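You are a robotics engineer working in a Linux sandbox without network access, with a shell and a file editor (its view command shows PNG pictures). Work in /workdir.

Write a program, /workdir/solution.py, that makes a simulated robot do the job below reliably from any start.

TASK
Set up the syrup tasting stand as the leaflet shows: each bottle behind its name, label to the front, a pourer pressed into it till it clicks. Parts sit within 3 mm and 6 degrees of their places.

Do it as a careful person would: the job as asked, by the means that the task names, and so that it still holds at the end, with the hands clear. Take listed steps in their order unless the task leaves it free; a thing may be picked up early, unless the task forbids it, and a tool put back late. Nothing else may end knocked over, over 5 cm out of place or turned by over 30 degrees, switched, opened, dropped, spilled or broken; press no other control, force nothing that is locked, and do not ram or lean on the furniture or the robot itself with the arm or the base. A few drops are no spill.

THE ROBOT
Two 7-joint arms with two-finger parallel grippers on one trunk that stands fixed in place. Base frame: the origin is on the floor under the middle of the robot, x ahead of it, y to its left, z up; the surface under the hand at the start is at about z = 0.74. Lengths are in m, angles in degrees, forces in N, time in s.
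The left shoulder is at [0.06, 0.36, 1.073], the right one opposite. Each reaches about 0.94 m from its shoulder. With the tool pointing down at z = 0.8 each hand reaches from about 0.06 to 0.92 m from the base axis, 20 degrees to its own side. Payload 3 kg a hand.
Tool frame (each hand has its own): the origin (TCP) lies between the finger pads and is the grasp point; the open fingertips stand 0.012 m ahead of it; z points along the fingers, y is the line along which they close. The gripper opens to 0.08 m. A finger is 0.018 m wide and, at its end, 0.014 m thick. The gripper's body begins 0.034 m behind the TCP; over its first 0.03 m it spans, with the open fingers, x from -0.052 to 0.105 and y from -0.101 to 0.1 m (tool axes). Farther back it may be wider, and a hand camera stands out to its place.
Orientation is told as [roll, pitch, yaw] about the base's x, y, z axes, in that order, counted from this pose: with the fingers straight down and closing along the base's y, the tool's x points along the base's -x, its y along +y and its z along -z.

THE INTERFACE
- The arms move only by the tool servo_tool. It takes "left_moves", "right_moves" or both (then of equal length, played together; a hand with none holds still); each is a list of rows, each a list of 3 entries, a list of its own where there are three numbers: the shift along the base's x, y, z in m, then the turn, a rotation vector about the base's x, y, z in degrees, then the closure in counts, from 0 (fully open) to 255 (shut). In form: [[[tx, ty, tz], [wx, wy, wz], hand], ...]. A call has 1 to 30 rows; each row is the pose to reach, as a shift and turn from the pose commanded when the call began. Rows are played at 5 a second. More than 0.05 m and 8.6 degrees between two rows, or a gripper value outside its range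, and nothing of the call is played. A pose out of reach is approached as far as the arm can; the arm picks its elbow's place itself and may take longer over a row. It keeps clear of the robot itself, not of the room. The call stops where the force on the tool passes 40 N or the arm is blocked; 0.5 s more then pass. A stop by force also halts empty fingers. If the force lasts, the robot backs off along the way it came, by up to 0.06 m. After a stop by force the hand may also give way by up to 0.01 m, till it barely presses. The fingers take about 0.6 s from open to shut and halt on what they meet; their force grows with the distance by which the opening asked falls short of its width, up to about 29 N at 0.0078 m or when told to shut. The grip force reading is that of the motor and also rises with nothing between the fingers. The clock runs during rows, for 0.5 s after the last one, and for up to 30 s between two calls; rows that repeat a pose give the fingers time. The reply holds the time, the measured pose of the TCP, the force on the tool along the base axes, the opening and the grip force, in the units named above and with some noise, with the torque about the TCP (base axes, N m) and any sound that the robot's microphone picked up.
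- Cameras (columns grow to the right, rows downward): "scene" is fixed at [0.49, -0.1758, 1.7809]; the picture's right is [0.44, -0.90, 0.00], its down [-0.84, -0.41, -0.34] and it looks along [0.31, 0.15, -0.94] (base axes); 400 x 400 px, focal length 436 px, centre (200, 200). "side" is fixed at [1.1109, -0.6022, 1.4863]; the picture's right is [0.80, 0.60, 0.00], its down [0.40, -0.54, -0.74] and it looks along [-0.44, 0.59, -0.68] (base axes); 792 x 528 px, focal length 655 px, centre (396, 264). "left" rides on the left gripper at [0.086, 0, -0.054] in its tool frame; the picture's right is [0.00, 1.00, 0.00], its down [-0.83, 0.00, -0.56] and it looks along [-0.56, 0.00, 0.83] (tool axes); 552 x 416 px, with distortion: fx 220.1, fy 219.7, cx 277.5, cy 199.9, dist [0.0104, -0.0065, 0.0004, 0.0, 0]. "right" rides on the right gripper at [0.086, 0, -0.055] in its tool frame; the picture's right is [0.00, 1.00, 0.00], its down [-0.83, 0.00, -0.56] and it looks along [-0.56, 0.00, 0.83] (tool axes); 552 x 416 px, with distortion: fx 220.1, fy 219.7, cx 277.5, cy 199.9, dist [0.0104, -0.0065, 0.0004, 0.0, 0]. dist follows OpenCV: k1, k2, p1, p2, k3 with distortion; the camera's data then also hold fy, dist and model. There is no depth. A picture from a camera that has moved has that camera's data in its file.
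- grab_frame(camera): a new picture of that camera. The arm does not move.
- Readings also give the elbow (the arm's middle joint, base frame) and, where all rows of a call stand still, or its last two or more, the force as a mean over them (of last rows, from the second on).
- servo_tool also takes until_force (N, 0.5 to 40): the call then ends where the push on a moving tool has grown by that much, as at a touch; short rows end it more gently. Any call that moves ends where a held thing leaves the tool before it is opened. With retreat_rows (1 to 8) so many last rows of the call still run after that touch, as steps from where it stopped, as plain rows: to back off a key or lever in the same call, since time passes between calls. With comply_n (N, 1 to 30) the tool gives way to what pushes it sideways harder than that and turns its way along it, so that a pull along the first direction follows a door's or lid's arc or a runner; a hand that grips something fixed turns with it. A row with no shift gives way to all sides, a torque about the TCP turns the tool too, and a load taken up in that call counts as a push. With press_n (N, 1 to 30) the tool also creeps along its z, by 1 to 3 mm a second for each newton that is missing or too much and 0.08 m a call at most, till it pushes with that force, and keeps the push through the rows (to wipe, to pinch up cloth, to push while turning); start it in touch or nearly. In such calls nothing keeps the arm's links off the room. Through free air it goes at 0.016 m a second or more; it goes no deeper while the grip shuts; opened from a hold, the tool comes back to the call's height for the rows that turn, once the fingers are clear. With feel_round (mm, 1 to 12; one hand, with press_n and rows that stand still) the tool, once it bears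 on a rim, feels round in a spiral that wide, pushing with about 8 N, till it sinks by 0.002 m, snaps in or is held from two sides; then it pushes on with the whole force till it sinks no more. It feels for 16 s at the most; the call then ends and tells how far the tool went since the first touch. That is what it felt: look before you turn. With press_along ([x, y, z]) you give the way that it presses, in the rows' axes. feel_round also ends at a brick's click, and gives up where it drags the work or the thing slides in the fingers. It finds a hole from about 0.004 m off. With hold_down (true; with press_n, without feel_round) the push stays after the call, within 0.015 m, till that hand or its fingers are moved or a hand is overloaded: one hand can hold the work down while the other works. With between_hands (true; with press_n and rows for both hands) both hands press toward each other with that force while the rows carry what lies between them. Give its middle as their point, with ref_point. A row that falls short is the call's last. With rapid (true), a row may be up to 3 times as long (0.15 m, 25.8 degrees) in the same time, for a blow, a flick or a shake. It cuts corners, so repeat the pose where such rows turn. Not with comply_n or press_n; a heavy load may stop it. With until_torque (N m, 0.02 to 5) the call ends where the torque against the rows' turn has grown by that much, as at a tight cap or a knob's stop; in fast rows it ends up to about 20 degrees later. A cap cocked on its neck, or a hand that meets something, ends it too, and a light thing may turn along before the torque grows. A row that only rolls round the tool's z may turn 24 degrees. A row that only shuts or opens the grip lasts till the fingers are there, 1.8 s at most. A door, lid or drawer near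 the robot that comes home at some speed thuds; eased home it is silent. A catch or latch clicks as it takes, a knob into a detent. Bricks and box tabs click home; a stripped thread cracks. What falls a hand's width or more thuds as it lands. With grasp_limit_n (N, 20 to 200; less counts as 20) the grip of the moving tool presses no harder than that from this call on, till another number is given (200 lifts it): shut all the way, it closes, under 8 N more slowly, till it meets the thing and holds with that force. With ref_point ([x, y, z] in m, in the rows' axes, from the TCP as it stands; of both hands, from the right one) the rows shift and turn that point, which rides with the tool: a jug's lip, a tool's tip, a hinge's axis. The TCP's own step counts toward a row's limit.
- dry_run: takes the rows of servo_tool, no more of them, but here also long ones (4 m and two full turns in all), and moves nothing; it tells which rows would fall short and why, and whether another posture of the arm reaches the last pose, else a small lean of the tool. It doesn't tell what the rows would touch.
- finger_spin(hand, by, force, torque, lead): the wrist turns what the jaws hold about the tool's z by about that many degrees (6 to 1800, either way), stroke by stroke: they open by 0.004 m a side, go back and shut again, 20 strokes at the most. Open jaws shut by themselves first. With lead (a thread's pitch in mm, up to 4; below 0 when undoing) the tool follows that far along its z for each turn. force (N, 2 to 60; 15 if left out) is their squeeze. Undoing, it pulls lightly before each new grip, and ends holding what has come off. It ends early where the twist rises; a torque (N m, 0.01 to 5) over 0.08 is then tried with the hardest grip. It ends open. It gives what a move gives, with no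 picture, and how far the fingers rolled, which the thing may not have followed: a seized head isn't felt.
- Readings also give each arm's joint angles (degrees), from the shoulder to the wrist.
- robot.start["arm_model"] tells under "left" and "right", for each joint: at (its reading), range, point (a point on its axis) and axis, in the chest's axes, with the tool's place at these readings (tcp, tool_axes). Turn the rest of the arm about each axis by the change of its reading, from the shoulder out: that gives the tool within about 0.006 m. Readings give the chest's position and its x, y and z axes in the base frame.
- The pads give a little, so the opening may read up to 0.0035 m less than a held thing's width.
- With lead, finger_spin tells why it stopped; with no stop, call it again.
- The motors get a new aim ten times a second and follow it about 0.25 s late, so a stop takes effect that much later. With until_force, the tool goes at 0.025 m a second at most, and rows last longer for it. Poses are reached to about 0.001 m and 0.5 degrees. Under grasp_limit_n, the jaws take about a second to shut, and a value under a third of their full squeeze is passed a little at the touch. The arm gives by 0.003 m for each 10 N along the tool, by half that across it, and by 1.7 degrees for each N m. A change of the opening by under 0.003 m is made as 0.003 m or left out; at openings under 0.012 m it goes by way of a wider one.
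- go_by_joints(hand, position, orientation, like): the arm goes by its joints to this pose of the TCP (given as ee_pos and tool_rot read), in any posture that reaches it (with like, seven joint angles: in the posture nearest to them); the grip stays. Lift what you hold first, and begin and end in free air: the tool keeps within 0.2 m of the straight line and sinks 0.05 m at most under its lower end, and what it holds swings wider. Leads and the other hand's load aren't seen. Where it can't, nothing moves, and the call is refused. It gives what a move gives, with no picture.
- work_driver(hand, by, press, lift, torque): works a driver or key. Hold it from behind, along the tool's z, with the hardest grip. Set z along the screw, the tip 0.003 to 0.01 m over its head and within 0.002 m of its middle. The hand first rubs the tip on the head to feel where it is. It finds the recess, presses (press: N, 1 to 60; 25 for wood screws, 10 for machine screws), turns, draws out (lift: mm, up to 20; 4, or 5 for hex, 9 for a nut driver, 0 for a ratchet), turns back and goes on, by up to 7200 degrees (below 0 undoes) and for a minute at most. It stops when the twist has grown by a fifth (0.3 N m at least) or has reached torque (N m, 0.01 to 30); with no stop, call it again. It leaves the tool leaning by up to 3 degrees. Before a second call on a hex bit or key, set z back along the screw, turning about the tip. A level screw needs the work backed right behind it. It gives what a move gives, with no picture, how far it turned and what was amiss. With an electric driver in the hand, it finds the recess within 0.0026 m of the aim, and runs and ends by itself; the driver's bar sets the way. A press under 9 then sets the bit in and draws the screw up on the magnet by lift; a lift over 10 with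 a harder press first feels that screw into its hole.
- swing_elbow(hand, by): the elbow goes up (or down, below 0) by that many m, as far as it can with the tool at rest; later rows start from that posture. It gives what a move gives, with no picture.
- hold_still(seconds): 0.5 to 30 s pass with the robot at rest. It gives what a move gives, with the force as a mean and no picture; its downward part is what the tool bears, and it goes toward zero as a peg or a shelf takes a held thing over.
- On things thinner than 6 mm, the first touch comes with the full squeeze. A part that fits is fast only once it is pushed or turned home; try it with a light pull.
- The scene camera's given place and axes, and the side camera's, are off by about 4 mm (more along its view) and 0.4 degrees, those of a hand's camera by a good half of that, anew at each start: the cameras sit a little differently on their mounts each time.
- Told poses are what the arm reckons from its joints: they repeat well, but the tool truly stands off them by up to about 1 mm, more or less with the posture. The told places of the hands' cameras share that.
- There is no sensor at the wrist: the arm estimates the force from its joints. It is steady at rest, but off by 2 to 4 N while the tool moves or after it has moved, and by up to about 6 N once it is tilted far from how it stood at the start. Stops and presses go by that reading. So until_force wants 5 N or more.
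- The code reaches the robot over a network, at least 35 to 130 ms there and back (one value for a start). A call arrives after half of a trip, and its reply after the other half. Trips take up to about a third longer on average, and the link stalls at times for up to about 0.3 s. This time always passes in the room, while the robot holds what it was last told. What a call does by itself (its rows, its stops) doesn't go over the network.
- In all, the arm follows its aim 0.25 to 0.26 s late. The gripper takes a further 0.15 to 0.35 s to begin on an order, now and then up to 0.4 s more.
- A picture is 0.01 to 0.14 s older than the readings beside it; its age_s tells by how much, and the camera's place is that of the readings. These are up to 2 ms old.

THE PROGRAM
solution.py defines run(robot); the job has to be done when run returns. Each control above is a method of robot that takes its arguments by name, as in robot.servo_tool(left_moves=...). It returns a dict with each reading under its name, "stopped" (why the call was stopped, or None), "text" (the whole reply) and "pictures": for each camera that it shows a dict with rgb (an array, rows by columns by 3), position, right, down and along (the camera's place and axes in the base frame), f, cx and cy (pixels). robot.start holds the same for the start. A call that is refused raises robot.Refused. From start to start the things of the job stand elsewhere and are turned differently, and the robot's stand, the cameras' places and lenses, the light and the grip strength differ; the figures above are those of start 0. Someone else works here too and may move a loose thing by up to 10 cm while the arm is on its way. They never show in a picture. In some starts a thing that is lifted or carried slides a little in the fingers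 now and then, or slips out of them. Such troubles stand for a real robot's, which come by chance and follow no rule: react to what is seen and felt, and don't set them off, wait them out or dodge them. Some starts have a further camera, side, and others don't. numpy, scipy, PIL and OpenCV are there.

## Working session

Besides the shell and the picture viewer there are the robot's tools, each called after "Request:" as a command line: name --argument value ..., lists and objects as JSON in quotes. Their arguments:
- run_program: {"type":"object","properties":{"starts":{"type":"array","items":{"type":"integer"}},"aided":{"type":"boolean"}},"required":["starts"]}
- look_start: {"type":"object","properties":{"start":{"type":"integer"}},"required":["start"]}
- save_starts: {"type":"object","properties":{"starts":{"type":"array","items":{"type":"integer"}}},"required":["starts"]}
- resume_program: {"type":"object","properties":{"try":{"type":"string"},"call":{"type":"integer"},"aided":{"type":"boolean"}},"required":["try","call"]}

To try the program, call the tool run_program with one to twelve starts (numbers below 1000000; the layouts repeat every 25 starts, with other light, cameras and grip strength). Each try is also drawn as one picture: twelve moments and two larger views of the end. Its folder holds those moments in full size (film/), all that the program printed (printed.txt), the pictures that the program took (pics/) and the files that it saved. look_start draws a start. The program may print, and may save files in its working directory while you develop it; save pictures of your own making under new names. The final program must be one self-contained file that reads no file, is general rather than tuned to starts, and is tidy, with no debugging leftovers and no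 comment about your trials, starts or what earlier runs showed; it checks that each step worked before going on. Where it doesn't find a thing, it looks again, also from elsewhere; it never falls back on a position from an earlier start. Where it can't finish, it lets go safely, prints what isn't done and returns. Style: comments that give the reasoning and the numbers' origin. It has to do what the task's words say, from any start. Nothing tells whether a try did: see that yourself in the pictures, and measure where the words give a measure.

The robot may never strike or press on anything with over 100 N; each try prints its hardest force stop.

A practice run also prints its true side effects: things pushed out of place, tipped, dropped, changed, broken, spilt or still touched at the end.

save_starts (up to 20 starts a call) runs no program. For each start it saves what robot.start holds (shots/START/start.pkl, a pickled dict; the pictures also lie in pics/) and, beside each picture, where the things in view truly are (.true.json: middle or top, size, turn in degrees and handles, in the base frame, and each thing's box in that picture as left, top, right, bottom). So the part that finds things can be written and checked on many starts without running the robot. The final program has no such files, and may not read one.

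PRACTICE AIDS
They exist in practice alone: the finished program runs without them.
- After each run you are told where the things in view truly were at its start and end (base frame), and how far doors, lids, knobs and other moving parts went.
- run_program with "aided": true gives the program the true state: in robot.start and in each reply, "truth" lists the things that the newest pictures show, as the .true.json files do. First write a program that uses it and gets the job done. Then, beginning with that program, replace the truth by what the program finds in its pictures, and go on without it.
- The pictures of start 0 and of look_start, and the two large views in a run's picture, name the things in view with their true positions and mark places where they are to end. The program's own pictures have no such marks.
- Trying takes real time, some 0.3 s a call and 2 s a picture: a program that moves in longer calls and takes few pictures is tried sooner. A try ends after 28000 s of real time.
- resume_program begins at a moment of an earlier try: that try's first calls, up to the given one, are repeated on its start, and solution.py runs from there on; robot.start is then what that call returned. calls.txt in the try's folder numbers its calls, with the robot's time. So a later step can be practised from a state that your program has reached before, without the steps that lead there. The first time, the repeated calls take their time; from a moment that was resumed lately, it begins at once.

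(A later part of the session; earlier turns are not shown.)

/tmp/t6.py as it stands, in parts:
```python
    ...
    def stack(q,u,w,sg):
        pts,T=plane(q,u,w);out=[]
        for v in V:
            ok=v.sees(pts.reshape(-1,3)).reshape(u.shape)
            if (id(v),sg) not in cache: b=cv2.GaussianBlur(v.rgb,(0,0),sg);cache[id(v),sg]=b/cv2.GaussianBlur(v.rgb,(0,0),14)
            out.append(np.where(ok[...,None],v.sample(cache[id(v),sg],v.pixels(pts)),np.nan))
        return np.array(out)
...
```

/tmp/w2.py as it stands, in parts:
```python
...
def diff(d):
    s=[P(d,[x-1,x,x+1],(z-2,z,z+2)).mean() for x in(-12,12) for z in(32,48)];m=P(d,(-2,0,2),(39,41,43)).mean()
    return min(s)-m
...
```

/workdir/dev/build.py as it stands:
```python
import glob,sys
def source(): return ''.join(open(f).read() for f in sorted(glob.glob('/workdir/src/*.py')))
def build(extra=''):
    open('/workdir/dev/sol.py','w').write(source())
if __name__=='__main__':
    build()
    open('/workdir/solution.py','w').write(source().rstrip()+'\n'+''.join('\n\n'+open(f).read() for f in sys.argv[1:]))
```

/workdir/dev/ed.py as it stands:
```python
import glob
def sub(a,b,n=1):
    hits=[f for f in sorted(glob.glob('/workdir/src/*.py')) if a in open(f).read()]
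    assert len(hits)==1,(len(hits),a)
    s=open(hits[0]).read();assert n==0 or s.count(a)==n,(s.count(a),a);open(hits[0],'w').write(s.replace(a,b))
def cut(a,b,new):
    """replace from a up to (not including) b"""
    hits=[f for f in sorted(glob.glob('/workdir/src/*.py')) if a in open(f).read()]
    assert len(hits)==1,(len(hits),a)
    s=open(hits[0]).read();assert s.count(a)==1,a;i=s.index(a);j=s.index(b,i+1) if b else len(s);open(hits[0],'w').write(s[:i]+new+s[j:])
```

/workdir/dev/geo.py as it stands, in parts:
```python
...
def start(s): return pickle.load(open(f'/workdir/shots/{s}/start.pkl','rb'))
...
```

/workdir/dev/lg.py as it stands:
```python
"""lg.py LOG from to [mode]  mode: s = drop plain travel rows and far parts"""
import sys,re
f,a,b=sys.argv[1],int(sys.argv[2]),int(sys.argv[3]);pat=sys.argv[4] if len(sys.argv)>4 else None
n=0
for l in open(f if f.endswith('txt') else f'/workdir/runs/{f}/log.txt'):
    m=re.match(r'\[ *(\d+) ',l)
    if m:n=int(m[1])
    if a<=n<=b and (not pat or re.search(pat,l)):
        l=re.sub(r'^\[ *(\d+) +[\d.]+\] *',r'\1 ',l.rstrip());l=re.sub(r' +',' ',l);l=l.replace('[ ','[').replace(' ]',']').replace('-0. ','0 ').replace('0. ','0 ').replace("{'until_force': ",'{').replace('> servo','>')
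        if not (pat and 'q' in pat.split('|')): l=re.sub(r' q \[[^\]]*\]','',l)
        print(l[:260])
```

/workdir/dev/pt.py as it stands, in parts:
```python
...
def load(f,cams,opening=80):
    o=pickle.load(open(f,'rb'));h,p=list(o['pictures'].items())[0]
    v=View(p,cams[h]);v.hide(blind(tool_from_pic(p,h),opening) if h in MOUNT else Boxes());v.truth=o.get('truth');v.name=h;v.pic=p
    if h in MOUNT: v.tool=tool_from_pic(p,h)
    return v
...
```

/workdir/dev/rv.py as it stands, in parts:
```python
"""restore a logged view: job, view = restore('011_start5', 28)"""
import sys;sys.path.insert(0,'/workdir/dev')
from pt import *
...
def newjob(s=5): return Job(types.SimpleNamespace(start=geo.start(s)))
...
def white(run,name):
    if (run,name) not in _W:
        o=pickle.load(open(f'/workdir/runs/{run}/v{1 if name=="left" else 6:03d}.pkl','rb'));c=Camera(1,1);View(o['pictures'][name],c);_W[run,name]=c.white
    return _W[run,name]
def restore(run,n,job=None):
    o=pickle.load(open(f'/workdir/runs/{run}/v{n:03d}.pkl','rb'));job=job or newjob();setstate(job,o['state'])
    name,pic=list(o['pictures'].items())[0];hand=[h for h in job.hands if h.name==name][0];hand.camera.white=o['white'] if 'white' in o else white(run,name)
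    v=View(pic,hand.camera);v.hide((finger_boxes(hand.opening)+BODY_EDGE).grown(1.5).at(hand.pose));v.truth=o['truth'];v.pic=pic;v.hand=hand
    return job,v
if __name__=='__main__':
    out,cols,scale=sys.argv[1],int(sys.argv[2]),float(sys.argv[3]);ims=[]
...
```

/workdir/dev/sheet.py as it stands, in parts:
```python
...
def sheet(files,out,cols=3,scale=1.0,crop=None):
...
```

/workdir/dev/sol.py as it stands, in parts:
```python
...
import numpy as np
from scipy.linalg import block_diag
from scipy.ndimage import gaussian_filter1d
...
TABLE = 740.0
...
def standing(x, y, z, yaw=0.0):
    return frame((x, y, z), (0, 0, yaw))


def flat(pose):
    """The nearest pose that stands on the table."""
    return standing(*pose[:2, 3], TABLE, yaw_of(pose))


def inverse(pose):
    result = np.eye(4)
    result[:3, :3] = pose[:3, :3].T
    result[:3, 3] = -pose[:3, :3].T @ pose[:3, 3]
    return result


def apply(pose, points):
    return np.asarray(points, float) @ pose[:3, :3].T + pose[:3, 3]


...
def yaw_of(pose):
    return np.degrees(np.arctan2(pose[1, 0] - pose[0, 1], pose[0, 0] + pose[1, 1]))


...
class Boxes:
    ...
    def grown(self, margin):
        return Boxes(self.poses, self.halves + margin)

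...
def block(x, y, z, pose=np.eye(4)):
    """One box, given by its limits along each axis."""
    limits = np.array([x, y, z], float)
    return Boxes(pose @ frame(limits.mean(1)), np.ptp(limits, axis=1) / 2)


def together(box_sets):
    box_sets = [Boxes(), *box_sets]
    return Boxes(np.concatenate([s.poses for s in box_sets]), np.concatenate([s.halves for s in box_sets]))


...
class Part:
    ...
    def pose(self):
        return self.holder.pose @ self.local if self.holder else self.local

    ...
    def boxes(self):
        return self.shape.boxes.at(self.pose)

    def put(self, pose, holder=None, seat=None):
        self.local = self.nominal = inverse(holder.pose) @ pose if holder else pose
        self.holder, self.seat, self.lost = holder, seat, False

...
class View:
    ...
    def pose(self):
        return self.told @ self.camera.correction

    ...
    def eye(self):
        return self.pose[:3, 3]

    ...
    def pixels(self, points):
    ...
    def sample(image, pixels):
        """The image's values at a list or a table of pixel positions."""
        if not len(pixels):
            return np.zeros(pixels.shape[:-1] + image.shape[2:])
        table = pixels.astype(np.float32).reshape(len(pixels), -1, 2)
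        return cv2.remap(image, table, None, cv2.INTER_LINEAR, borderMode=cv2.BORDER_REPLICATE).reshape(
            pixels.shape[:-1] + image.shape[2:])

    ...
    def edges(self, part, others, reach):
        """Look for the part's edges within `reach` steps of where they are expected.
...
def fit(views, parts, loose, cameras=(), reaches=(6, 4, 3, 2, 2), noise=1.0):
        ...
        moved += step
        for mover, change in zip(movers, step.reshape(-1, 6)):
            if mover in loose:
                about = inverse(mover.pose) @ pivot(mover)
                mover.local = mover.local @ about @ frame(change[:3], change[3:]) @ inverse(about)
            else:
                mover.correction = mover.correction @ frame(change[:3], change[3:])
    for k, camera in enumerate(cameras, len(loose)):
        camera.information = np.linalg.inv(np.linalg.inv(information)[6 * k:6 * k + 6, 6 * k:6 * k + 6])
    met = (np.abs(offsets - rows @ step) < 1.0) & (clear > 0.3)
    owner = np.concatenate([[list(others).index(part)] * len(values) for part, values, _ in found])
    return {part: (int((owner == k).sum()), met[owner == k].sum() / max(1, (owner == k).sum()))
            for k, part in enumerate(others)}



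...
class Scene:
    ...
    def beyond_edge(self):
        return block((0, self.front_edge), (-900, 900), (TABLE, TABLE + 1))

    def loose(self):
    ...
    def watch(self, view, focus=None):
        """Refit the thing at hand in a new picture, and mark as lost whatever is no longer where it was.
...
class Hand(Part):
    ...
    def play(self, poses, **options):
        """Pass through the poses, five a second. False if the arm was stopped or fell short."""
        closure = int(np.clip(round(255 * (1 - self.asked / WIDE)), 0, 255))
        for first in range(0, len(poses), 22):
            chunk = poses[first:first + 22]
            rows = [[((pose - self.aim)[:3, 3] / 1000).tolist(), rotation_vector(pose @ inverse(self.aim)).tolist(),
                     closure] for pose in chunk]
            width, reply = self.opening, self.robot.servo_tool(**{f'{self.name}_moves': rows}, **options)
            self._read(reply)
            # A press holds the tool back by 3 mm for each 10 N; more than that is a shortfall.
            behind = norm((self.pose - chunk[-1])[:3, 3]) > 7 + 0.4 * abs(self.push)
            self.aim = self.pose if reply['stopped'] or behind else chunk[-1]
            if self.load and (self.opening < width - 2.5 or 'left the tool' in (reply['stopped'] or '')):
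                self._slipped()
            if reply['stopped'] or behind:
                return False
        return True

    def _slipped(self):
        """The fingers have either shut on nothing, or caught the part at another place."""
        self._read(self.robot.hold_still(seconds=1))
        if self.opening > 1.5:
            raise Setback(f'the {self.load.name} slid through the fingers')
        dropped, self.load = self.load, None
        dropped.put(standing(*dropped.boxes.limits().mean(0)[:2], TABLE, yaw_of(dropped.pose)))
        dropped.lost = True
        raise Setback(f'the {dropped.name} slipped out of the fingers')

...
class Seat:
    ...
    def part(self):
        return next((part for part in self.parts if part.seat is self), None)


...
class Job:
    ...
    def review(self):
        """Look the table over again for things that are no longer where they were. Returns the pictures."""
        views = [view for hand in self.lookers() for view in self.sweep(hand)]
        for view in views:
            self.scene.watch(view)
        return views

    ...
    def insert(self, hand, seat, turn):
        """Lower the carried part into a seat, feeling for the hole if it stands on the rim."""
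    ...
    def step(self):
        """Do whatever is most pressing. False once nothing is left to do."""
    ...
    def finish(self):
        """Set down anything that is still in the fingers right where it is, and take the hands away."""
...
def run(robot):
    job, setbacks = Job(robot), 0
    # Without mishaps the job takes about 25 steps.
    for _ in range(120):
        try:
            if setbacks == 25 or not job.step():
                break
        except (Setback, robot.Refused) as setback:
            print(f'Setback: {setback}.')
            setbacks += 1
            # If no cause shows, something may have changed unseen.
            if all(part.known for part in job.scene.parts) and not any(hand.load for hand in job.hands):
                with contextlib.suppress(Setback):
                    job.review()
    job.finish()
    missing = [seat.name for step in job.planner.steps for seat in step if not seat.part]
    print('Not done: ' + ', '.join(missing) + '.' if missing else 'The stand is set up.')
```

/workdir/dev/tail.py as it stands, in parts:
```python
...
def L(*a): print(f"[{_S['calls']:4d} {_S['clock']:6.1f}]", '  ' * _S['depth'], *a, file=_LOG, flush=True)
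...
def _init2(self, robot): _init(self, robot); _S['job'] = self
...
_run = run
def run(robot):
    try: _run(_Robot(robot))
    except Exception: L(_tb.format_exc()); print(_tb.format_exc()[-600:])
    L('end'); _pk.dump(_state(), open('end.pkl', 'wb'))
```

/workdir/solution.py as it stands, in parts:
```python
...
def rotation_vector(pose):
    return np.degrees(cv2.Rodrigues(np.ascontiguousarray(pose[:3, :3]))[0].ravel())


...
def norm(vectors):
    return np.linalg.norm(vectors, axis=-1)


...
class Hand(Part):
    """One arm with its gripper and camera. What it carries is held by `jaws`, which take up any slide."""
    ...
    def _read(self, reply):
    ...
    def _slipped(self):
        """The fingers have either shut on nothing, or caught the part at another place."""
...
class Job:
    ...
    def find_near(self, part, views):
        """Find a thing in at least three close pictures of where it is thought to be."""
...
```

```bash
cd /workdir && cat > /tmp/e.py <<'E'
import sys;sys.path.insert(0,'/workdir/dev')
from ed import *
cut("def inverse(pose):","def apply(","")
sub("from scipy.linalg import block_diag","from numpy.linalg import inv as inverse\nfrom scipy.linalg import block_diag")
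sub("np.linalg.inv(np.linalg.inv(information)[6 * k:6 * k + 6, 6 * k:6 * k + 6])","inverse(inverse(information)[6 * k:6 * k + 6, 6 * k:6 * k + 6])")
cut("def run(robot):","    job.finish()",'''def run(robot):
    job, setbacks = Job(robot), 0
    # Without mishaps the job takes about 25 steps. Six setbacks in a row mean that it is stuck.
    for _ in range(120):
        try:
            if setbacks == 6 or not job.step():
                break
            setbacks = 0
        except (Setback, robot.Refused) as setback:
            print(f'Setback: {setback}.')
            setbacks += 1
            # If no cause shows, something may have changed unseen.
            if all(part.known for part in job.scene.parts) and not any(hand.load for hand in job.hands):
                with contextlib.suppress(Setback):
                    job.review()
''')
E
python3 /tmp/e.py; python3 dev/build.py dev/tail.py; cat > /tmp/t3.py <<'E'
import sys;sys.path.insert(0,'/workdir/dev')
from rv import *
job,v=restore('015_start0',14);S=job.scene
for k in range(30): S.watch(v,S.grid if not S.grid.holder else S.base)
print([np.abs(p.pose[:3,:3]@p.pose[:3,:3].T-np.eye(3)).max() for p in (S.base,S.grid)],[p.name for p in S.parts if p.lost])
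E
python3 /tmp/t3.py; python3 dev/lg.py 015_start37 20 75 '^(?!.*> s)(?!.*fit)(?! +[a-z])' | cut -c1-150 | head -60
```

```text
[np.float64(1.865174681370263e-14), np.float64(5.5067062021407764e-14)] ['base']
20 look #9 right (659.8,-29.6,1000.7 y14.8 l0.3) open 80.0
22 look #10 right (660.1,-31.1,999.4 y105.0 l0.0) open 80.0
22 find base .
22 = True 1.1s
22 find base .
22 = True 1.4s
22 find pourer block .
22 = True 1.2s
22 find post block .
22 = True 1.2s
22 find sign rest .
22 = True 0.9s
22 find leaflet .
22 = True 1.0s
22 find drip grid .
22 = True 2.0s
22 find lemon bottle .
22 = True 0.5s
22 find rose bottle .
22 = True 0.5s
22 find mint bottle .
22 = True 0.5s
22 find grape bottle .
22 = True 0.5s
22 find caramel bottle .
22 = True 0.5s
22 = . 13.7s
22 find_lost .
22 find_label lemon bottle .
22 read_label lemon bottle .
22 = True 0.0s
22 find_label rose bottle .
22 read_label rose bottle .
22 = True 0.0s
22 find_label mint bottle .
22 read_label mint bottle .
22 = True 0.0s
22 find_label grape bottle .
22 read_label grape bottle .
22 = True 0.0s
22 find_label caramel bottle .
22 read_label caramel bottle .
22 = True 0.0s
22 advance .
22 detour drip grid the drip grid in its trough
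22 = right drip grid G(60.0,0.0,22.4 y180.0 l20.0)w29.4 turn 0 cost 6.1 0.5s
22 fill right drip grid G(60.0,0.0,22.4 y180.0 l20.0)w29.4 turn 0 cost 6.1
22 take right drip grid G(60.0,0.0,22.4 y180.0 l20.0)w29.4
24 look #11 right (845.2,-138.2,867.1 y64.8 l20.0) open 80.0
26 look #12 right (843.9,-137.8,790.3 y64.8 l20.0) open 80.0
30 = (844.2,-137.7,790.0 y64.6 l20.0) 1.5s
31 insert right a free spot 0
34 measure right None
35 look #13 right (610.7,-619.6,783.2 y89.8 l20.1) open 29.3
37 release right drip grid 42
39 find_lost
39 search drip grid .
39 find_near drip grid .
39 look_at . . .
42 look #14 right (595.3,-559.3,893.6 y-0.1 l0.2) open 80.0
```

```bash
cd /workdir && cat > /tmp/t3.py <<'E'
import sys;sys.path.insert(0,'/workdir/dev')
from rv import *
ims=[]
for run in ('015_start37','015_start0','015_start43','015_start44'):
    job=newjob();V=[restore(run,n,job)[1] for n in range(1,11)]
    xs,ys=np.arange(1300,380,-4.),np.arange(1000,-1000,-4.)
    P=np.stack(np.meshgrid(xs,ys,[740.],indexing='ij'),-1)[:,:,0];a=0;w=1e-6
    for v in V:
        px=v.pixels(P);f=v.sample(v.free,px);a=a+f[...,None]*v.sample(v.rgb,px);w=w+f
    im=np.clip(a/w[...,None]*200,0,255).astype(np.uint8)[...,::-1].copy()
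    for y in (-700,-600,600,700): cv2.line(im,(int((1000-y)/4),0),(int((1000-y)/4),230),(0,0,255),1)
    ims.append(im)
sheet(ims,'v/a.png',2,1)
E
python3 /tmp/t3.py
```

```text
(no output)
```

View /workdir/v/a.png

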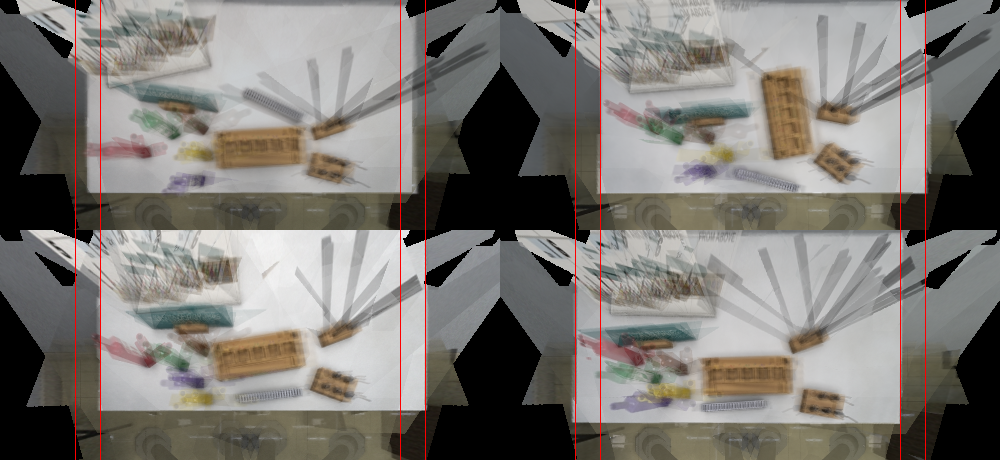

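```bash
cd /workdir && cat > /tmp/e.py <<'E'
import sys;sys.path.insert(0,'/workdir/dev')
from ed import *
sub('''        return block((0, self.front_edge), (-900, 900), (TABLE, TABLE + 1))
''','''        """What is off the table, which is 1300 wide and stands up to 50 to either side."""
        limits = ((0, self.front_edge), (-900, 900)), ((0, 1400), (-900, -590)), ((0, 1400), (590, 900))
        return together(block(x, y, (TABLE, TABLE + 1)) for x, y in limits)
''')
E
python3 /tmp/e.py; export OMP_NUM_THREADS=1; python3 dev/plansim.py 8 12 24 6| cut -c1-200;python3 dev/build.py dev/tail.py
```

```text
8 13s PARK-driL2.6 driR2.5^168 BASE(908,-183,24)[r15:0.6] lemL0.0 rosL0.4 minL0.0 graL0.0 carL0.5 pouR0.0 pouR0.0 pouR0.0 pouR0.0 pouR0.0 posR0.0 posR0.0 sigL0.2 (608,-27,-90)
12 13s PARK-driR7.0^211 driR0.3^208 BASE(702,-35,-87)[l15:0.1] lemL0.0 rosL0.0 minL0.0 graL0.0 carL0.0 pouR0.0 pouR0.2 pouR0.0 pouR0.0 pouR2.5c posR0.1 posR0.0 sigL0.7 (618,-35,-93)
24 21s BASE(676,25,-100)[l15:0.1] PARK-driL6.2 driL0.0 carL0.0 graL0.4 minL0.0 rosL0.0 lemL0.0 pouR0.0 pouR0.0^193 pouR0.0^193 pouR0.0^193 pouR2.5c^193 posR0.0 posR0.5 sigL1.6 (616,25,-88)
6 22s PARK-driR2.0^210 BASE(811,25,13)[l15:0.6] driR0.0^208 carL0.0 graL0.0 rosL0.0 lemL0.2 PARK-minL0.5 minL0.0 pouL0.0 pouR0.0^193 pouR0.0^193 pouR0.0^193 pouR0.6^193 posR0.0 posR1.4^205 sigL0.2 (64
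```

Request:
run_program --starts '[33]' --aided true

```text
start 33: the program ran to its end; ended at 1248 s after 584 calls; force stops 0; side effects: none; picture: runs/016_start33/film.png
truly, at the start (base frame, m): tasting stand base middle [0.908, -0.183, 0.753], turned 24.0 degrees; lemon taster bottle middle [0.742, 0.02, 0.789], turned -159.0 degrees; rose taster bottle middle [0.653, 0.314, 0.789], turned -119.0 degrees; mint taster bottle middle [0.736, 0.247, 0.789], turned -139.0 degrees; grape taster bottle middle [0.662, 0.226, 0.789], turned -57.0 degrees; caramel taster bottle middle [0.737, 0.096, 0.789], turned 75.0 degrees; sign post middle [0.779, -0.364, 0.833], turned -110.0 degrees; sign post middle [0.755, -0.429, 0.833], turned -110.0 degrees; drip grid middle [0.633, -0.069, 0.748], turned 72.0 degrees; tasting sign middle [0.83, 0.182, 0.775], turned -103.0 degrees; syrup pourer middle [0.62, -0.327, 0.779], turned -93.0 degrees; syrup pourer middle [0.618, -0.372, 0.779], turned -93.0 degrees; syrup pourer middle [0.616, -0.417, 0.779], turned -93.0 degrees; syrup pourer middle [0.669, -0.353, 0.779], turned -93.0 degrees; syrup pourer middle [0.667, -0.398, 0.779], turned -93.0 degrees; pourer block middle [0.643, -0.373, 0.75], turned -93.0 degrees
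truly, at the end (base frame, m): tasting stand base middle [0.618, -0.056, 0.753], turned -89.0 degrees; lemon taster bottle middle [0.623, 0.055, 0.802], turned -89.0 degrees; rose taster bottle middle [0.624, -0.001, 0.802], turned -89.0 degrees; mint taster bottle middle [0.624, -0.056, 0.802], turned -89.0 degrees; grape taster bottle middle [0.625, -0.112, 0.802], turned -89.0 degrees; caramel taster bottle middle [0.626, -0.168, 0.802], turned -89.0 degrees; sign post middle [0.779, -0.364, 0.833], turned -110.0 degrees; sign post middle [0.755, -0.429, 0.833], turned -110.0 degrees; drip grid middle [0.575, -0.056, 0.768], turned -89.0 degrees; tasting sign middle [0.83, 0.182, 0.775], turned -103.0 degrees; syrup pourer middle [0.625, -0.168, 0.867], turned -89.0 degrees; syrup pourer middle [0.625, -0.112, 0.867], turned -89.0 degrees; syrup pourer middle [0.61, -0.335, 0.771], turned 83.0 degrees; syrup pourer middle [0.669, -0.353, 0.779], turned -93.0 degrees; syrup pourer middle [0.666, -0.397, 0.779], turned -93.0 degrees; pourer block middle [0.643, -0.373, 0.75], turned -93.0 degrees
Setback: the base did not slide all the way.
Setback: the rose bottle slipped out of the fingers.
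Setback: the rose bottle slipped out of the fingers.
Setback: the rose bottle slid through the fingers.
Setback: the pourer slipped out of the fingers.
Setback: the fallen pourer cannot be got at.
Setback: the fingers did not get hold of the caramel bottle.
Setback: the fingers did not get hold of the caramel bottle.
Setback: the fingers did not get hold of the caramel bottle.
Setback: the fingers did not get hold of the caramel bottle.
Not done: a pourer in the lemon bottle, a pourer in the rose bottle, a pourer in the mint bottle, the left post in its socket, the right post in its socket, the sign in the posts.
```

```bash
cd /workdir && python3 dev/lg.py 016_start33 22 600 '^(?!.*> s)(?!.*fit)(?! +[a-z])(?!.*look)(?!.*read_l)(?!.*= )(?!.*find_lost)(?!.*TEXT)(?!.*measure)(?!.*advance)(?!.*take)(?!.*insert)|left the tool' | cut -c1-150 | head -120
```

```text
22 find base .
22 find base .
22 find pourer block .
22 find post block .
22 find sign rest .
22 find leaflet .
22 find drip grid .
22 find lemon bottle .
22 find rose bottle .
22 find mint bottle .
22 find grape bottle .
22 find caramel bottle .
22 find_label lemon bottle .
27 find_label rose bottle .
30 find_label mint bottle .
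30 find_label grape bottle .
30 find_label caramel bottle .
30 detour drip grid the drip grid in its trough
30 fill left drip grid G(0.0,0.0,20.0 y0.0 l0.0)w29.4 turn 0 cost 3.0
44 release left drip grid 42
46 search drip grid .
46 find_near drip grid .
54 find drip grid .
54 find_near drip grid .
54 fill right drip grid G(30.0,0.0,22.4 y180.0 l20.0)w29.4 turn 180 cost 2.9
70 release right drip grid 42
72 inspect
78 slide_base
78 base_way
105 release right base 27
107 search base .
107 find_near base .
116 find base .
116 find_near base .
116 ! the base did not slide all the way
116 ! the base did not slide all the way
116 review
138 slide_base
138 base_way
156 release right base 27
158 search base .
158 find_near base .
170 find base .
170 find_near base .
172 find base .
172 fill left caramel bottle G(0.0,0.0,69.0 y90.0 l0.0)w38.5 turn 0 cost 0.5
186 release left caramel bottle 52
188 fill left grape bottle G(0.0,0.0,69.0 y0.0 l0.0)w38.5 turn 0 cost 0.4
202 release left grape bottle 52
204 fill left mint bottle G(0.0,0.0,69.0 y0.0 l10.0)w38.5 turn 0 cost 0.4
217 release left mint bottle 52
219 fill left rose bottle G(0.0,0.0,69.0 y0.0 l0.0)w38.5 turn 0 cost 0.0
226 > l 10r [653.5 313.9 854.8] [0.2 0 -118.9] F [1.6 -0.2 -0.7] w0.0 stopped in row 7 (left hand): the held thing left the tool; the commanded pose i
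227 ! the rose bottle slipped out of the fingers
227 ! the rose bottle slipped out of the fingers
227 search rose bottle .
227 find_near rose bottle .
236 find rose bottle .
236 find_near rose bottle .
236 rescue rose bottle
236 put_away rose bottle
236 fill left rose bottle G(-0.0,-3.9,62.0 y90.0 l45.0)w38.5 turn 0 cost 3.7
247 > l 9r [609.5 250.9 814.] [5.3 45.4 -117.3] F [0.6 -1.2 -0.5] w0.0 stopped in row 9 (left hand): the held thing left the tool; the commanded pose 
248 ! the rose bottle slipped out of the fingers
248 ! the rose bottle slipped out of the fingers
248 search rose bottle .
248 find_near rose bottle .
258 find rose bottle .
258 find_near rose bottle .
258 rescue rose bottle
258 put_away rose bottle
258 fill left rose bottle G(-0.0,-3.9,62.0 y90.0 l45.0)w38.5 turn 0 cost 4.0
274 release left rose bottle 56.5
276 search rose bottle .
276 find_near rose bottle .
284 find rose bottle .
284 find_near rose bottle .
284 find_label rose bottle .
284 inspect
289 fill left rose bottle G(0.0,0.0,69.0 y0.0 l0.0)w38.5 turn 0 cost 0.0
296 > l 10r [650.6 320.2 840.4] [0.1 0 -90.5] F [1. -0.2 0.] w20.3 stopped in row 5 (left hand): the held thing left the tool; the commanded pose is n
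297 ! the rose bottle slid through the fingers
297 ! the rose bottle slid through the fingers
297 put_down left
299 put_away rose bottle
299 fill left rose bottle G(-0.2,-0.0,99.5 y0.0 l0.3)w20.6 turn 0 cost 0.1
303 release left rose bottle 32.6
305 search rose bottle .
305 find_near rose bottle .
312 find rose bottle .
312 find_near rose bottle .
312 find_label rose bottle .
312 fill left rose bottle G(0.0,0.0,69.0 y0.0 l0.0)w38.5 turn 0 cost 0.0
325 release left rose bottle 52
327 fill left lemon bottle G(0.0,0.0,69.0 y0.0 l0.0)w38.5 turn 0 cost 0.0
341 release left lemon bottle 52
343 inspect
348 fill right pourer G(0.0,0.0,41.5 y90.0 l0.0)w6 turn 0 cost 0.0
369 release right pourer 16
371 fill right pourer G(0.0,0.0,41.5 y90.0 l0.0)w6 turn 0 cost 0.0
393 release right pourer 16
395 fill right pourer G(0.0,0.0,41.5 y90.0 l0.0)w6 turn 0 cost 0.0
407 > r 12r [621.5 -171.9 973.] [0.1 0.3 -0.5] F [1. -2.5 -0.2] w0.0 stopped in row 8 (right hand): the held thing left the tool; the commanded pose i
408 ! the pourer slipped out of the fingers
408 ! the pourer slipped out of the fingers
408 ! the pourer slipped out of the fingers
408 search pourer .
408 find_near pourer .
417 find pourer .
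417 review
438 find pourer .
438 find_near pourer .
445 find pourer .
445 rescue pourer
445 put_away pourer
445 make_room pourer
445 ! the fallen pourer cannot be got at
445 search pourer .
445 find_near pourer .
453 find pourer .
```

View /workdir/runs/016_start33/film.png

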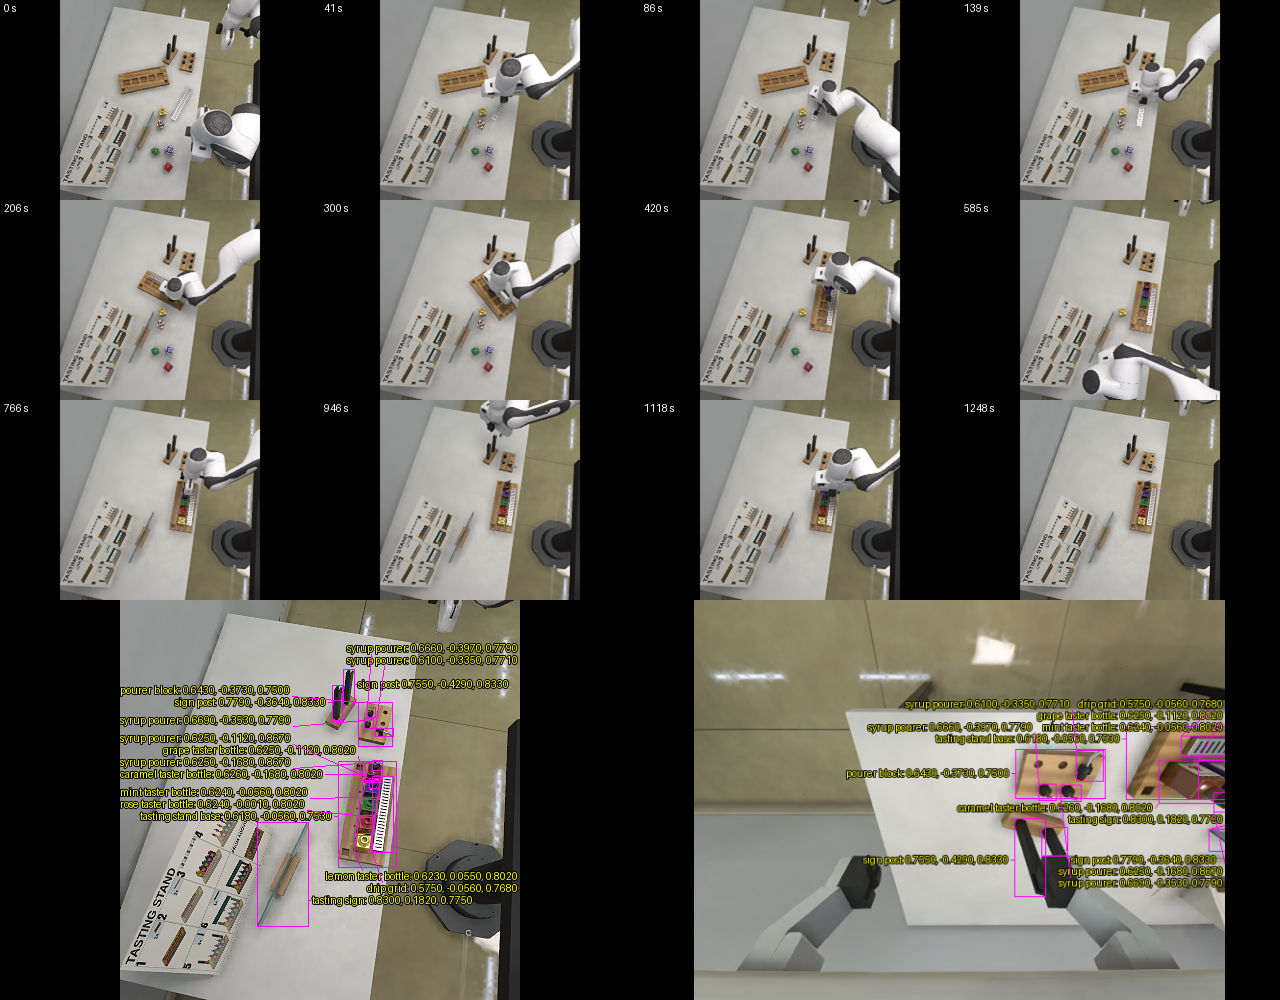

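```bash
cd /workdir && python3 dev/lg.py 016_start33 396 470 'look #|> r.*w(6|0)\.|find pourer|= (True|False)' | cut -c1-140 | head -50; cat dev/crop.py; head -5 runs/016_start33/calls.txt; sed -n '405,411p' runs/016_start33/calls.txt | cut -c1-120; python3 - <<'E'
import pickle,glob
o=pickle.load(open(sorted(glob.glob('/workdir/runs/016_start33/v*.pkl'))[-12],'rb'))
for t in o['truth']:
    if 'syrup' in t['name'] and t.get('tilt'): print(t)
E
```

```text
398 look #88 right (615.9,-418.8,864.4 y-2.6 l0.3) open 80.1
400 look #89 right (616.4,-417.5,843.8 y-2.6 l0.2) open 80.1
411 look #90 left (565.7,-190.8,922.1 y20.0 l19.8) open 80.1
414 look #91 right (629.6,-226.7,921.4 y100.1 l20.0) open 79.8
417 look #92 left (628.1,-158.1,939.6 y-119.9 l0.3) open 80.1
417 find pourer .
417 = False 2.0s
417 = False 4.2s
419 look #93 left (659.9,479.1,1000.3 y-75.2 l0.4) open 80.1
421 look #94 left (620.3,300.2,1019.6 y0.1 l0.2) open 80.1
423 look #95 left (659.5,29.6,1000.3 y68.1 l0.6) open 80.1
425 look #96 left (660.6,30.0,1000.3 y-14.9 l0.2) open 80.1
427 look #97 left (660.0,30.6,1000.1 y-105.0 l0.4) open 80.1
430 look #98 right (659.9,-480.3,1000.3 y75.0 l0.2) open 79.8
432 look #99 right (620.0,-299.6,1020.4 y-0.3 l0.3) open 79.8
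434 look #100 right (660.4,-30.6,999.7 y-67.8 l0.3) open 79.8
436 look #101 right (659.8,-29.8,999.8 y14.9 l0.3) open 79.8
438 look #102 right (659.8,-30.5,999.8 y105.2 l0.4) open 79.8
438 find pourer .
438 = True 5.1s
440 look #103 right (827.2,-364.7,998.0 y180.0 l0.2) open 79.8
443 look #104 right (786.2,-331.0,939.3 y80.0 l0.6) open 79.8
445 look #105 right (779.7,-364.9,1068.6 y0.0 l0.3) open 79.8
445 find pourer .
445 = True 5.7s
445 = True 7.8s
445 = True 20.5s
448 look #106 right (751.6,-317.3,921.3 y-60.0 l19.8) open 79.8
451 look #107 right (756.0,-406.9,997.9 y60.0 l0.1) open 79.8
453 look #108 right (778.8,-365.7,1068.2 y-179.9 l0.1) open 79.8
453 find pourer .
453 = True 2.1s
453 = True 4.1s
456 look #109 right (623.0,-334.4,873.4 y20.1 l0.3) open 79.8
460 look #110 left (555.5,-241.5,956.6 y-60.0 l20.2) open 80.1
460 find pourer .
460 = True 2.7s
460 = True 4.1s
460 = True 8.2s
464 look #111 right (626.3,-169.4,884.7 y90.6 l10.0) open 79.8
"""crop.py out x0 y0 x1 y1 scale cols RUN n n ... (in 180-degree-rotated picture coordinates); draws overlay next to plain"""
import sys;sys.path.insert(0,'/workdir/dev')
from rv import *
out=sys.argv[1];x0,y0,x1,y1,sc,cols=map(int,sys.argv[2:8]);ims=[]
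for a in sys.argv[8:]:
    if not a.isdigit(): run=a;continue
    job,v=restore(run,int(a));im=draw(v,job.scene.parts,sc);ims.append(im[y0*sc:y1*sc,x0*sc:x1*sc])
sheet(ims,out,cols,1)
1 2.5 s servo_tool
2 5.6 s servo_tool
3 5.7 s grab_frame
4 8.9 s servo_tool
5 9.1 s grab_frame
405 830.7 s servo_tool
406 832.6 s servo_tool
407 834.7 s servo_tool
408 836.3 s hold_still
409 839.9 s servo_tool
410 844.9 s servo_tool
411 845.0 s grab_frame
{'name': 'syrup pourer', 'centre': [0.61, -0.335, 0.771], 'size': [0.022, 0.023, 0.061], 'yaw': 83.0, 'tilt': 90, 'foot_top_z': [0.756, 0.786]}
```

```bash
cd /workdir && cat > dev/zoom.py <<'E'
"""zoom.py out half scale cols x,y,z RUN n n ... : crops round a world point; suffix 'o' on n draws the overlay"""
import sys;sys.path.insert(0,'/workdir/dev')
from rv import *
def zoom(v,at,half,size,parts=None,gain=200):
    at=np.array(at,float);c=v.pixels(at);r=half*v.focal[0]/((at-v.eye)@v.pose[:3,2]);k=size/(2*r)
    M=np.array([[-k,0,size/2+k*c[0]],[0,-k,size/2+k*c[1]]])
    im=cv2.warpAffine(np.clip(v.rgb[...,::-1]*gain,0,255).astype(np.uint8),M,(size,size),flags=cv2.INTER_CUBIC)
    for p in parts or ():
        pts,g,off,cl=v.edges(p,together(o.boxes.grown(1) for o in v.all if o is not p and o.known),2)
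        for uv,o,q in zip(v.pixels(pts),off,cl):
            cv2.circle(im,tuple(int(x*16) for x in M@(*uv,1)),20,(0,255,0) if abs(o)<1 and q>.3 else (0,0,255) if q>.3 else (255,128,0),-1,cv2.LINE_AA,4)
    return im
if __name__=='__main__':
    out,half,size,cols=sys.argv[1],*map(int,sys.argv[2:5]);ims=[]
    for a in sys.argv[5:]:
        if ',' in a: at=eval(a);continue
        if '_' in a: run=a;continue
        job,v=restore(run,int(a.rstrip('o')));v.all=job.scene.parts
        ims.append(zoom(v,at,half,size,[p for p in v.all if p.known] if a.endswith('o') else None))
    sheet(ims,out,cols,1)
E
python3 dev/zoom.py v/a.png 50 300 4 610,-335,771 016_start33 90 91 99 109 616,-417,779 88 89 89o 610,-335,771 110
```

```text
(no output)
```

View /workdir/v/a.png

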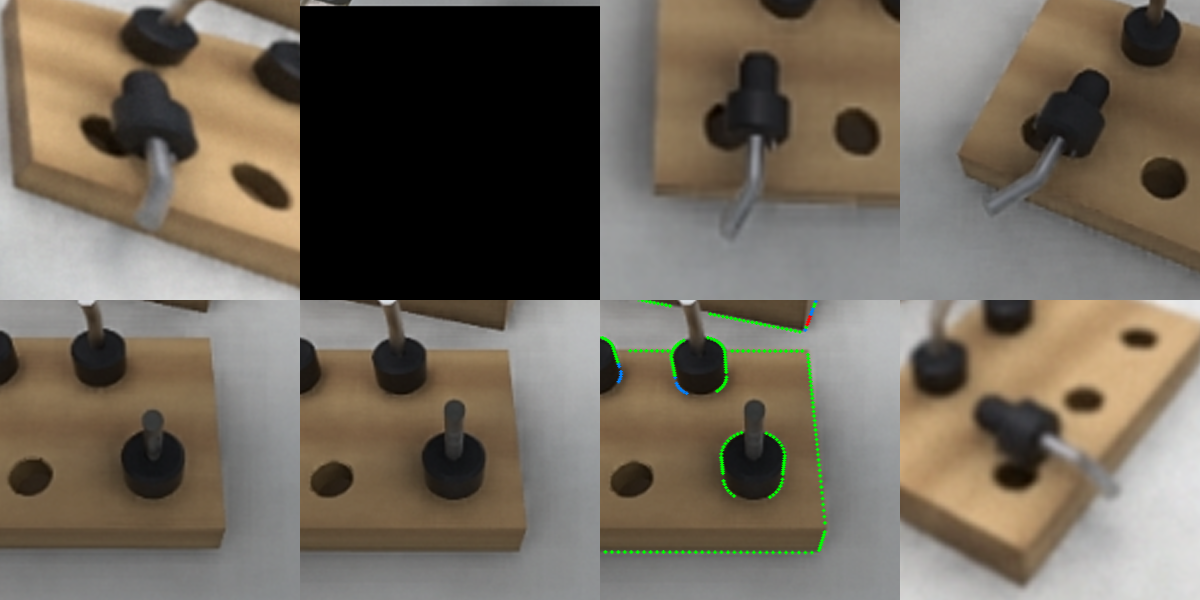

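```bash
cd /workdir && cat > dev/resume.py <<'E'
"""resume.py RUN step seed p [opts]: builds solution.py that goes on from the inspection after that many steps (0 = survey only), with practice drops"""
import sys,re,base64,zlib,subprocess;sys.path.insert(0,'/workdir/dev')
from rv import *
run,step,seed,p=sys.argv[1],sys.argv[2],int(sys.argv[3]),sys.argv[4]
log=open(f'/workdir/runs/{run}/log.txt').read().splitlines()
looks=[(int(m[1]),int(m[2])) for l in log if (m:=re.match(r'\[ *(\d+) .*look #(\d+)',l))]
for call,n in looks:
    o=pickle.load(open(f'/workdir/runs/{run}/v{n:03d}.pkl','rb'));st=o['state']
    if (n==int(step[1:]) if step[0]=='n' else sum(q[4] is not None for q in st['parts'])==int(step) and all(h[3] is None for h in st['hands']) and st['edge'] and not any(q[3] for q in st['parts']) and not st['unread']): break
else: raise SystemExit('no such moment')
st['white']=[white(run,h) for h in('left','right')];st['start']={k:geo.start(0)[k] for k in('arm_model','chest position')}
def plain(x): return x.tolist() if isinstance(x,(np.ndarray,np.generic)) else [plain(y) for y in x] if isinstance(x,(list,tuple)) else {k:plain(y) for k,y in x.items()} if isinstance(x,dict) else x
open('/tmp/res.py','w').write(f"_RES = {plain(st)!r}\n_DROP.update(seed={seed}, p={p})\n"+''.join(a+'\n' for a in sys.argv[5:]))
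subprocess.run(['python3','/workdir/dev/build.py','/workdir/dev/tail.py','/tmp/res.py']);print(run,'call',call)
E
cat >> dev/tail.py <<'E'
_RES = None; _DROP = dict(seed=0, p={}, most=9, stop=None, collect=False)
_play = Hand.play
def _play2(self, poses, **k):
    if self.load and self.load.name in _DROP.get('armed', {}) and not k:
        pts = np.array([self.aim, *poses])[:, :3, 3]; way = np.cumsum(norm(np.diff(pts, axis=0))); left = _DROP['armed'][self.load.name]
        if way[-1] < left: _DROP['armed'][self.load.name] -= way[-1]
        else:
            del _DROP['armed'][self.load.name]; i = max(0, int((way < left).sum()) - 2); poses = (poses + poses[-1:] * 5)[i - min(i, 16):i + 5] if i <= 16 else None
            wide = int(255 * (1 - min(80, self.opening + 7) / 80))
            if poses:
                rows = [[((q - self.aim)[:3, 3] / 1000).tolist(), rotation_vector(q @ inverse(self.aim)).tolist(), 255 if j < i else wide] for j, q in enumerate(poses)]
                L('DROP', self.load.name); self._read(self.robot.servo_tool(**{f'{self.name}_moves': rows})); start = self.aim; self.aim = self.pose
                self.trail = [start, *poses]
                self._read(self.robot.servo_tool(**{f'{self.name}_moves': [[[0, 0, 0], [0, 0, 0], 255]]})); self._slipped()
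            return False
    return _play(self, poses, **k)
Hand.play = _play2
_take = Job.take
def _take2(self, hand, part, grasp):
    _DROP.setdefault('rng', np.random.default_rng(_DROP['seed'])); r = _DROP['rng']; _DROP['armed'] = {}; key = part.name.split()[-1]
    astray = part in self.scene.astray(); goal = _take(self, hand, part, grasp); n = _DROP.setdefault('n', collections.Counter())
    if not astray and r.random() < _DROP['p'].get(key, 0) and n[part] < _DROP.get('each', 1):
        n[part] += 1; far = norm((part.pose - self.scene.base.pose)[:2, 3]) + 150
        _DROP['armed'][part.name] = _DROP.get('at') or (r.uniform(25, 70) if r.random() < .35 else r.uniform(70, far))
    return goal
Job.take = _take2
_step = Job.step
def _step2(self):
    if _DROP['stop'] and sum(p.seat is not None for p in self.scene.kit) >= _DROP['stop'] and not self.scene.astray(): return False
    if _DROP['collect'] and (lost := [p for p in self.scene.kit if p.lost]):
        V = []
        for _ in range(2): self.find_near(lost[0], V); lost[0].lost = True
        self.review(); return False
    return _step(self)
Job.step = _step2
def _init3(self, robot):
    if _RES:
        robot.start = {**_RES['start'], **robot.hold_still(seconds=0.5)}
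    _init2(self, robot)
    if _RES:
        pool = list(self.scene.parts); P = []; A = lambda x: None if x is None else np.array(x)
        for n, *_ in _RES['parts']: P.append(next(q for q in pool if q.name == n)); pool.remove(P[-1])
        seats = [s for x in self.planner.steps for s in x]; H = P + [h.jaws for h in self.hands]
        for p, (n, l, h, lost, seat) in zip(P, _RES['parts']):
            p.local, p.holder, p.lost, p.seat = A(l), None if h is None else H[h], lost, None if seat is None else seats[seat]
            if seat is not None or p.nominal is None: p.nominal = p.local
        for h, (l, j, o, ld, c, i), w in zip(self.hands, _RES['hands'], _RES['white']):
            h.camera.correction, h.camera.information, h.camera.white = A(c), A(i), np.float32(w); h.jaws.local = A(j); h.load = None if ld is None else P[ld]
            if h.load: h.asked = 0
        self.scene.unread = {P[k] for k in _RES['unread']}; self.scene.front_edge = _RES['edge']
        if self.scene.bottles[0].seat: self.base_spot = self.scene.base.pose
Job.__init__ = _init3
E
python3 dev/resume.py 014_start29 11 1 "{'post':1}" "_DROP.update(collect=True, at=220)"
```

```text
014_start29 call 293
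```

```bash
cd /workdir && cat > /tmp/e.py <<'E'
import sys;sys.path.insert(0,'/workdir/dev')
from ed import *
sub('''            if self.load and (self.opening < width - 2.5 or 'left the tool' in (reply['stopped'] or '')):
                self._slipped()
''','''            if self.load and (self.opening < width - 2.5 or 'left the tool' in (reply['stopped'] or '')):
                # The arm runs on for about three rows before a slip stops it.
                row = norm((np.array(chunk) - self.pose)[:, :3, 3]).argmin()
                self._slipped(chunk[max(row - 3, 0)])
''')
sub("    def _slipped(self):","    def _slipped(self, tool):")
sub("        dropped.put(standing(*dropped.boxes.limits().mean(0)[:2], TABLE, yaw_of(dropped.pose)))\n","        dropped.put(flat(tool @ inverse(self.pose) @ dropped.pose))\n")
E
python3 /tmp/e.py; sed -i 's/self._slipped()$/self._slipped(poses[max(0, len(poses) - 4)])/; /self.trail = /d' dev/tail.py; python3 dev/resume.py 014_start29 11 1 "{'post':1}" "_DROP.update(collect=True, at=220)"
```

```text
014_start29 call 293
```

Request:
resume_program --try "014_start29" --call 293 --aided true

```text
start 29: the program ran to its end; ended at 667 s after 48 calls; force stops 0; side effects: none; picture: runs/017_start29/film.png
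truly, at the start (base frame, m): tasting stand base middle [0.721, 0.019, 0.753], turned -80.0 degrees; lemon taster bottle middle [0.675, 0.303, 0.789], turned 24.0 degrees; rose taster bottle middle [0.772, 0.47, 0.789], turned -72.0 degrees; mint taster bottle middle [0.756, 0.363, 0.789], turned -98.0 degrees; grape taster bottle middle [0.587, 0.373, 0.789], turned -61.0 degrees; caramel taster bottle middle [0.763, 0.238, 0.789], turned -78.0 degrees; sign post middle [0.825, -0.207, 0.833], turned -83.0 degrees; sign post middle [0.834, -0.276, 0.833], turned -83.0 degrees; drip grid middle [0.574, 0.046, 0.748], turned 86.0 degrees; tasting sign middle [0.923, 0.317, 0.775], turned -70.0 degrees; syrup pourer middle [0.588, -0.244, 0.779], turned -58.0 degrees; syrup pourer middle [0.611, -0.283, 0.779], turned -58.0 degrees; syrup pourer middle [0.635, -0.321, 0.779], turned -58.0 degrees; syrup pourer middle [0.642, -0.238, 0.779], turned -58.0 degrees; syrup pourer middle [0.666, -0.276, 0.779], turned -58.0 degrees; pourer block middle [0.633, -0.269, 0.75], turned -58.0 degrees
truly, at the end (base frame, m): tasting stand base middle [0.625, 0.019, 0.753], turned -86.0 degrees; lemon taster bottle middle [0.622, 0.131, 0.802], turned -85.0 degrees; rose taster bottle middle [0.627, 0.075, 0.802], turned -85.0 degrees; mint taster bottle middle [0.631, 0.019, 0.802], turned -85.0 degrees; grape taster bottle middle [0.635, -0.036, 0.802], turned -86.0 degrees; caramel taster bottle middle [0.639, -0.092, 0.802], turned -86.0 degrees; sign post middle [0.817, -0.219, 0.773], turned -108.0 degrees; sign post middle [0.833, -0.277, 0.833], turned -84.0 degrees; drip grid middle [0.582, 0.016, 0.768], turned 94.0 degrees; tasting sign middle [0.923, 0.317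, 0.775], turned -70.0 degrees; syrup pourer middle [0.639, -0.092, 0.867], turned -85.0 degrees; syrup pourer middle [0.635, -0.037, 0.867], turned -86.0 degrees; syrup pourer middle [0.631, 0.019, 0.867], turned -85.0 degrees; syrup pourer middle [0.626, 0.075, 0.867], turned -85.0 degrees; syrup pourer middle [0.622, 0.131, 0.867], turned -85.0 degrees; pourer block middle [0.633, -0.269, 0.75], turned -58.0 degrees
Setback: the post slipped out of the fingers.
Not done: the left post in its socket, the right post in its socket, the sign in the posts.
```

```bash
cd /workdir && python3 dev/lg.py 017_start29 0 100 'look #|DROP|find post|= (True|False)|fit 6v' | cut -c1-160 | head -50; python3 dev/zoom.py v/a.png 110 400 3 817,-219,773 017_start29 3 4 5 6 7 8
```

```text
5 look #1 right (825.9,-206.5,955.4 y6.4 l10.0) open 79.9
11 DROP post
16 look #2 right (766.5,-162.2,1002.8 y-0.0 l0.2) open 79.9
18 look #3 right (783.9,-209.9,1034.6 y119.6 l19.6) open 79.9
20 look #4 right (771.3,-156.3,1053.2 y-159.8 l0.1) open 79.9
20 find post .
20 = True 2.9s
20 = True 5.0s
22 look #5 right (786.3,-394.8,1012.5 y79.8 l20.4) open 79.9
24 look #6 right (649.5,-279.9,1013.2 y20.1 l19.8) open 79.9
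24 find post .
24 = True 3.5s
24 = True 4.9s
27 look #7 left (660.2,480.6,999.6 y-75.3 l0.3) open 79.9
29 look #8 left (620.1,299.5,1020.4 y-0.2 l0.1) open 79.9
31 look #9 left (660.1,30.0,999.8 y68.5 l0.3) open 79.9
33 look #10 left (660.3,30.2,1000.5 y-15.1 l0.2) open 79.9
35 look #11 left (660.2,30.5,1000.4 y-105.0 l0.4) open 79.9
38 look #12 right (660.7,-480.6,999.6 y75.1 l0.5) open 79.9
40 look #13 right (619.3,-300.0,1019.8 y0.1 l0.4) open 79.9
42 look #14 right (660.2,-29.6,1000.4 y-68.0 l0.2) open 79.9
44 look #15 right (660.2,-29.9,999.5 y14.8 l0.3) open 79.9
46 look #16 right (659.9,-30.4,1000.1 y104.9 l0.2) open 79.9
```

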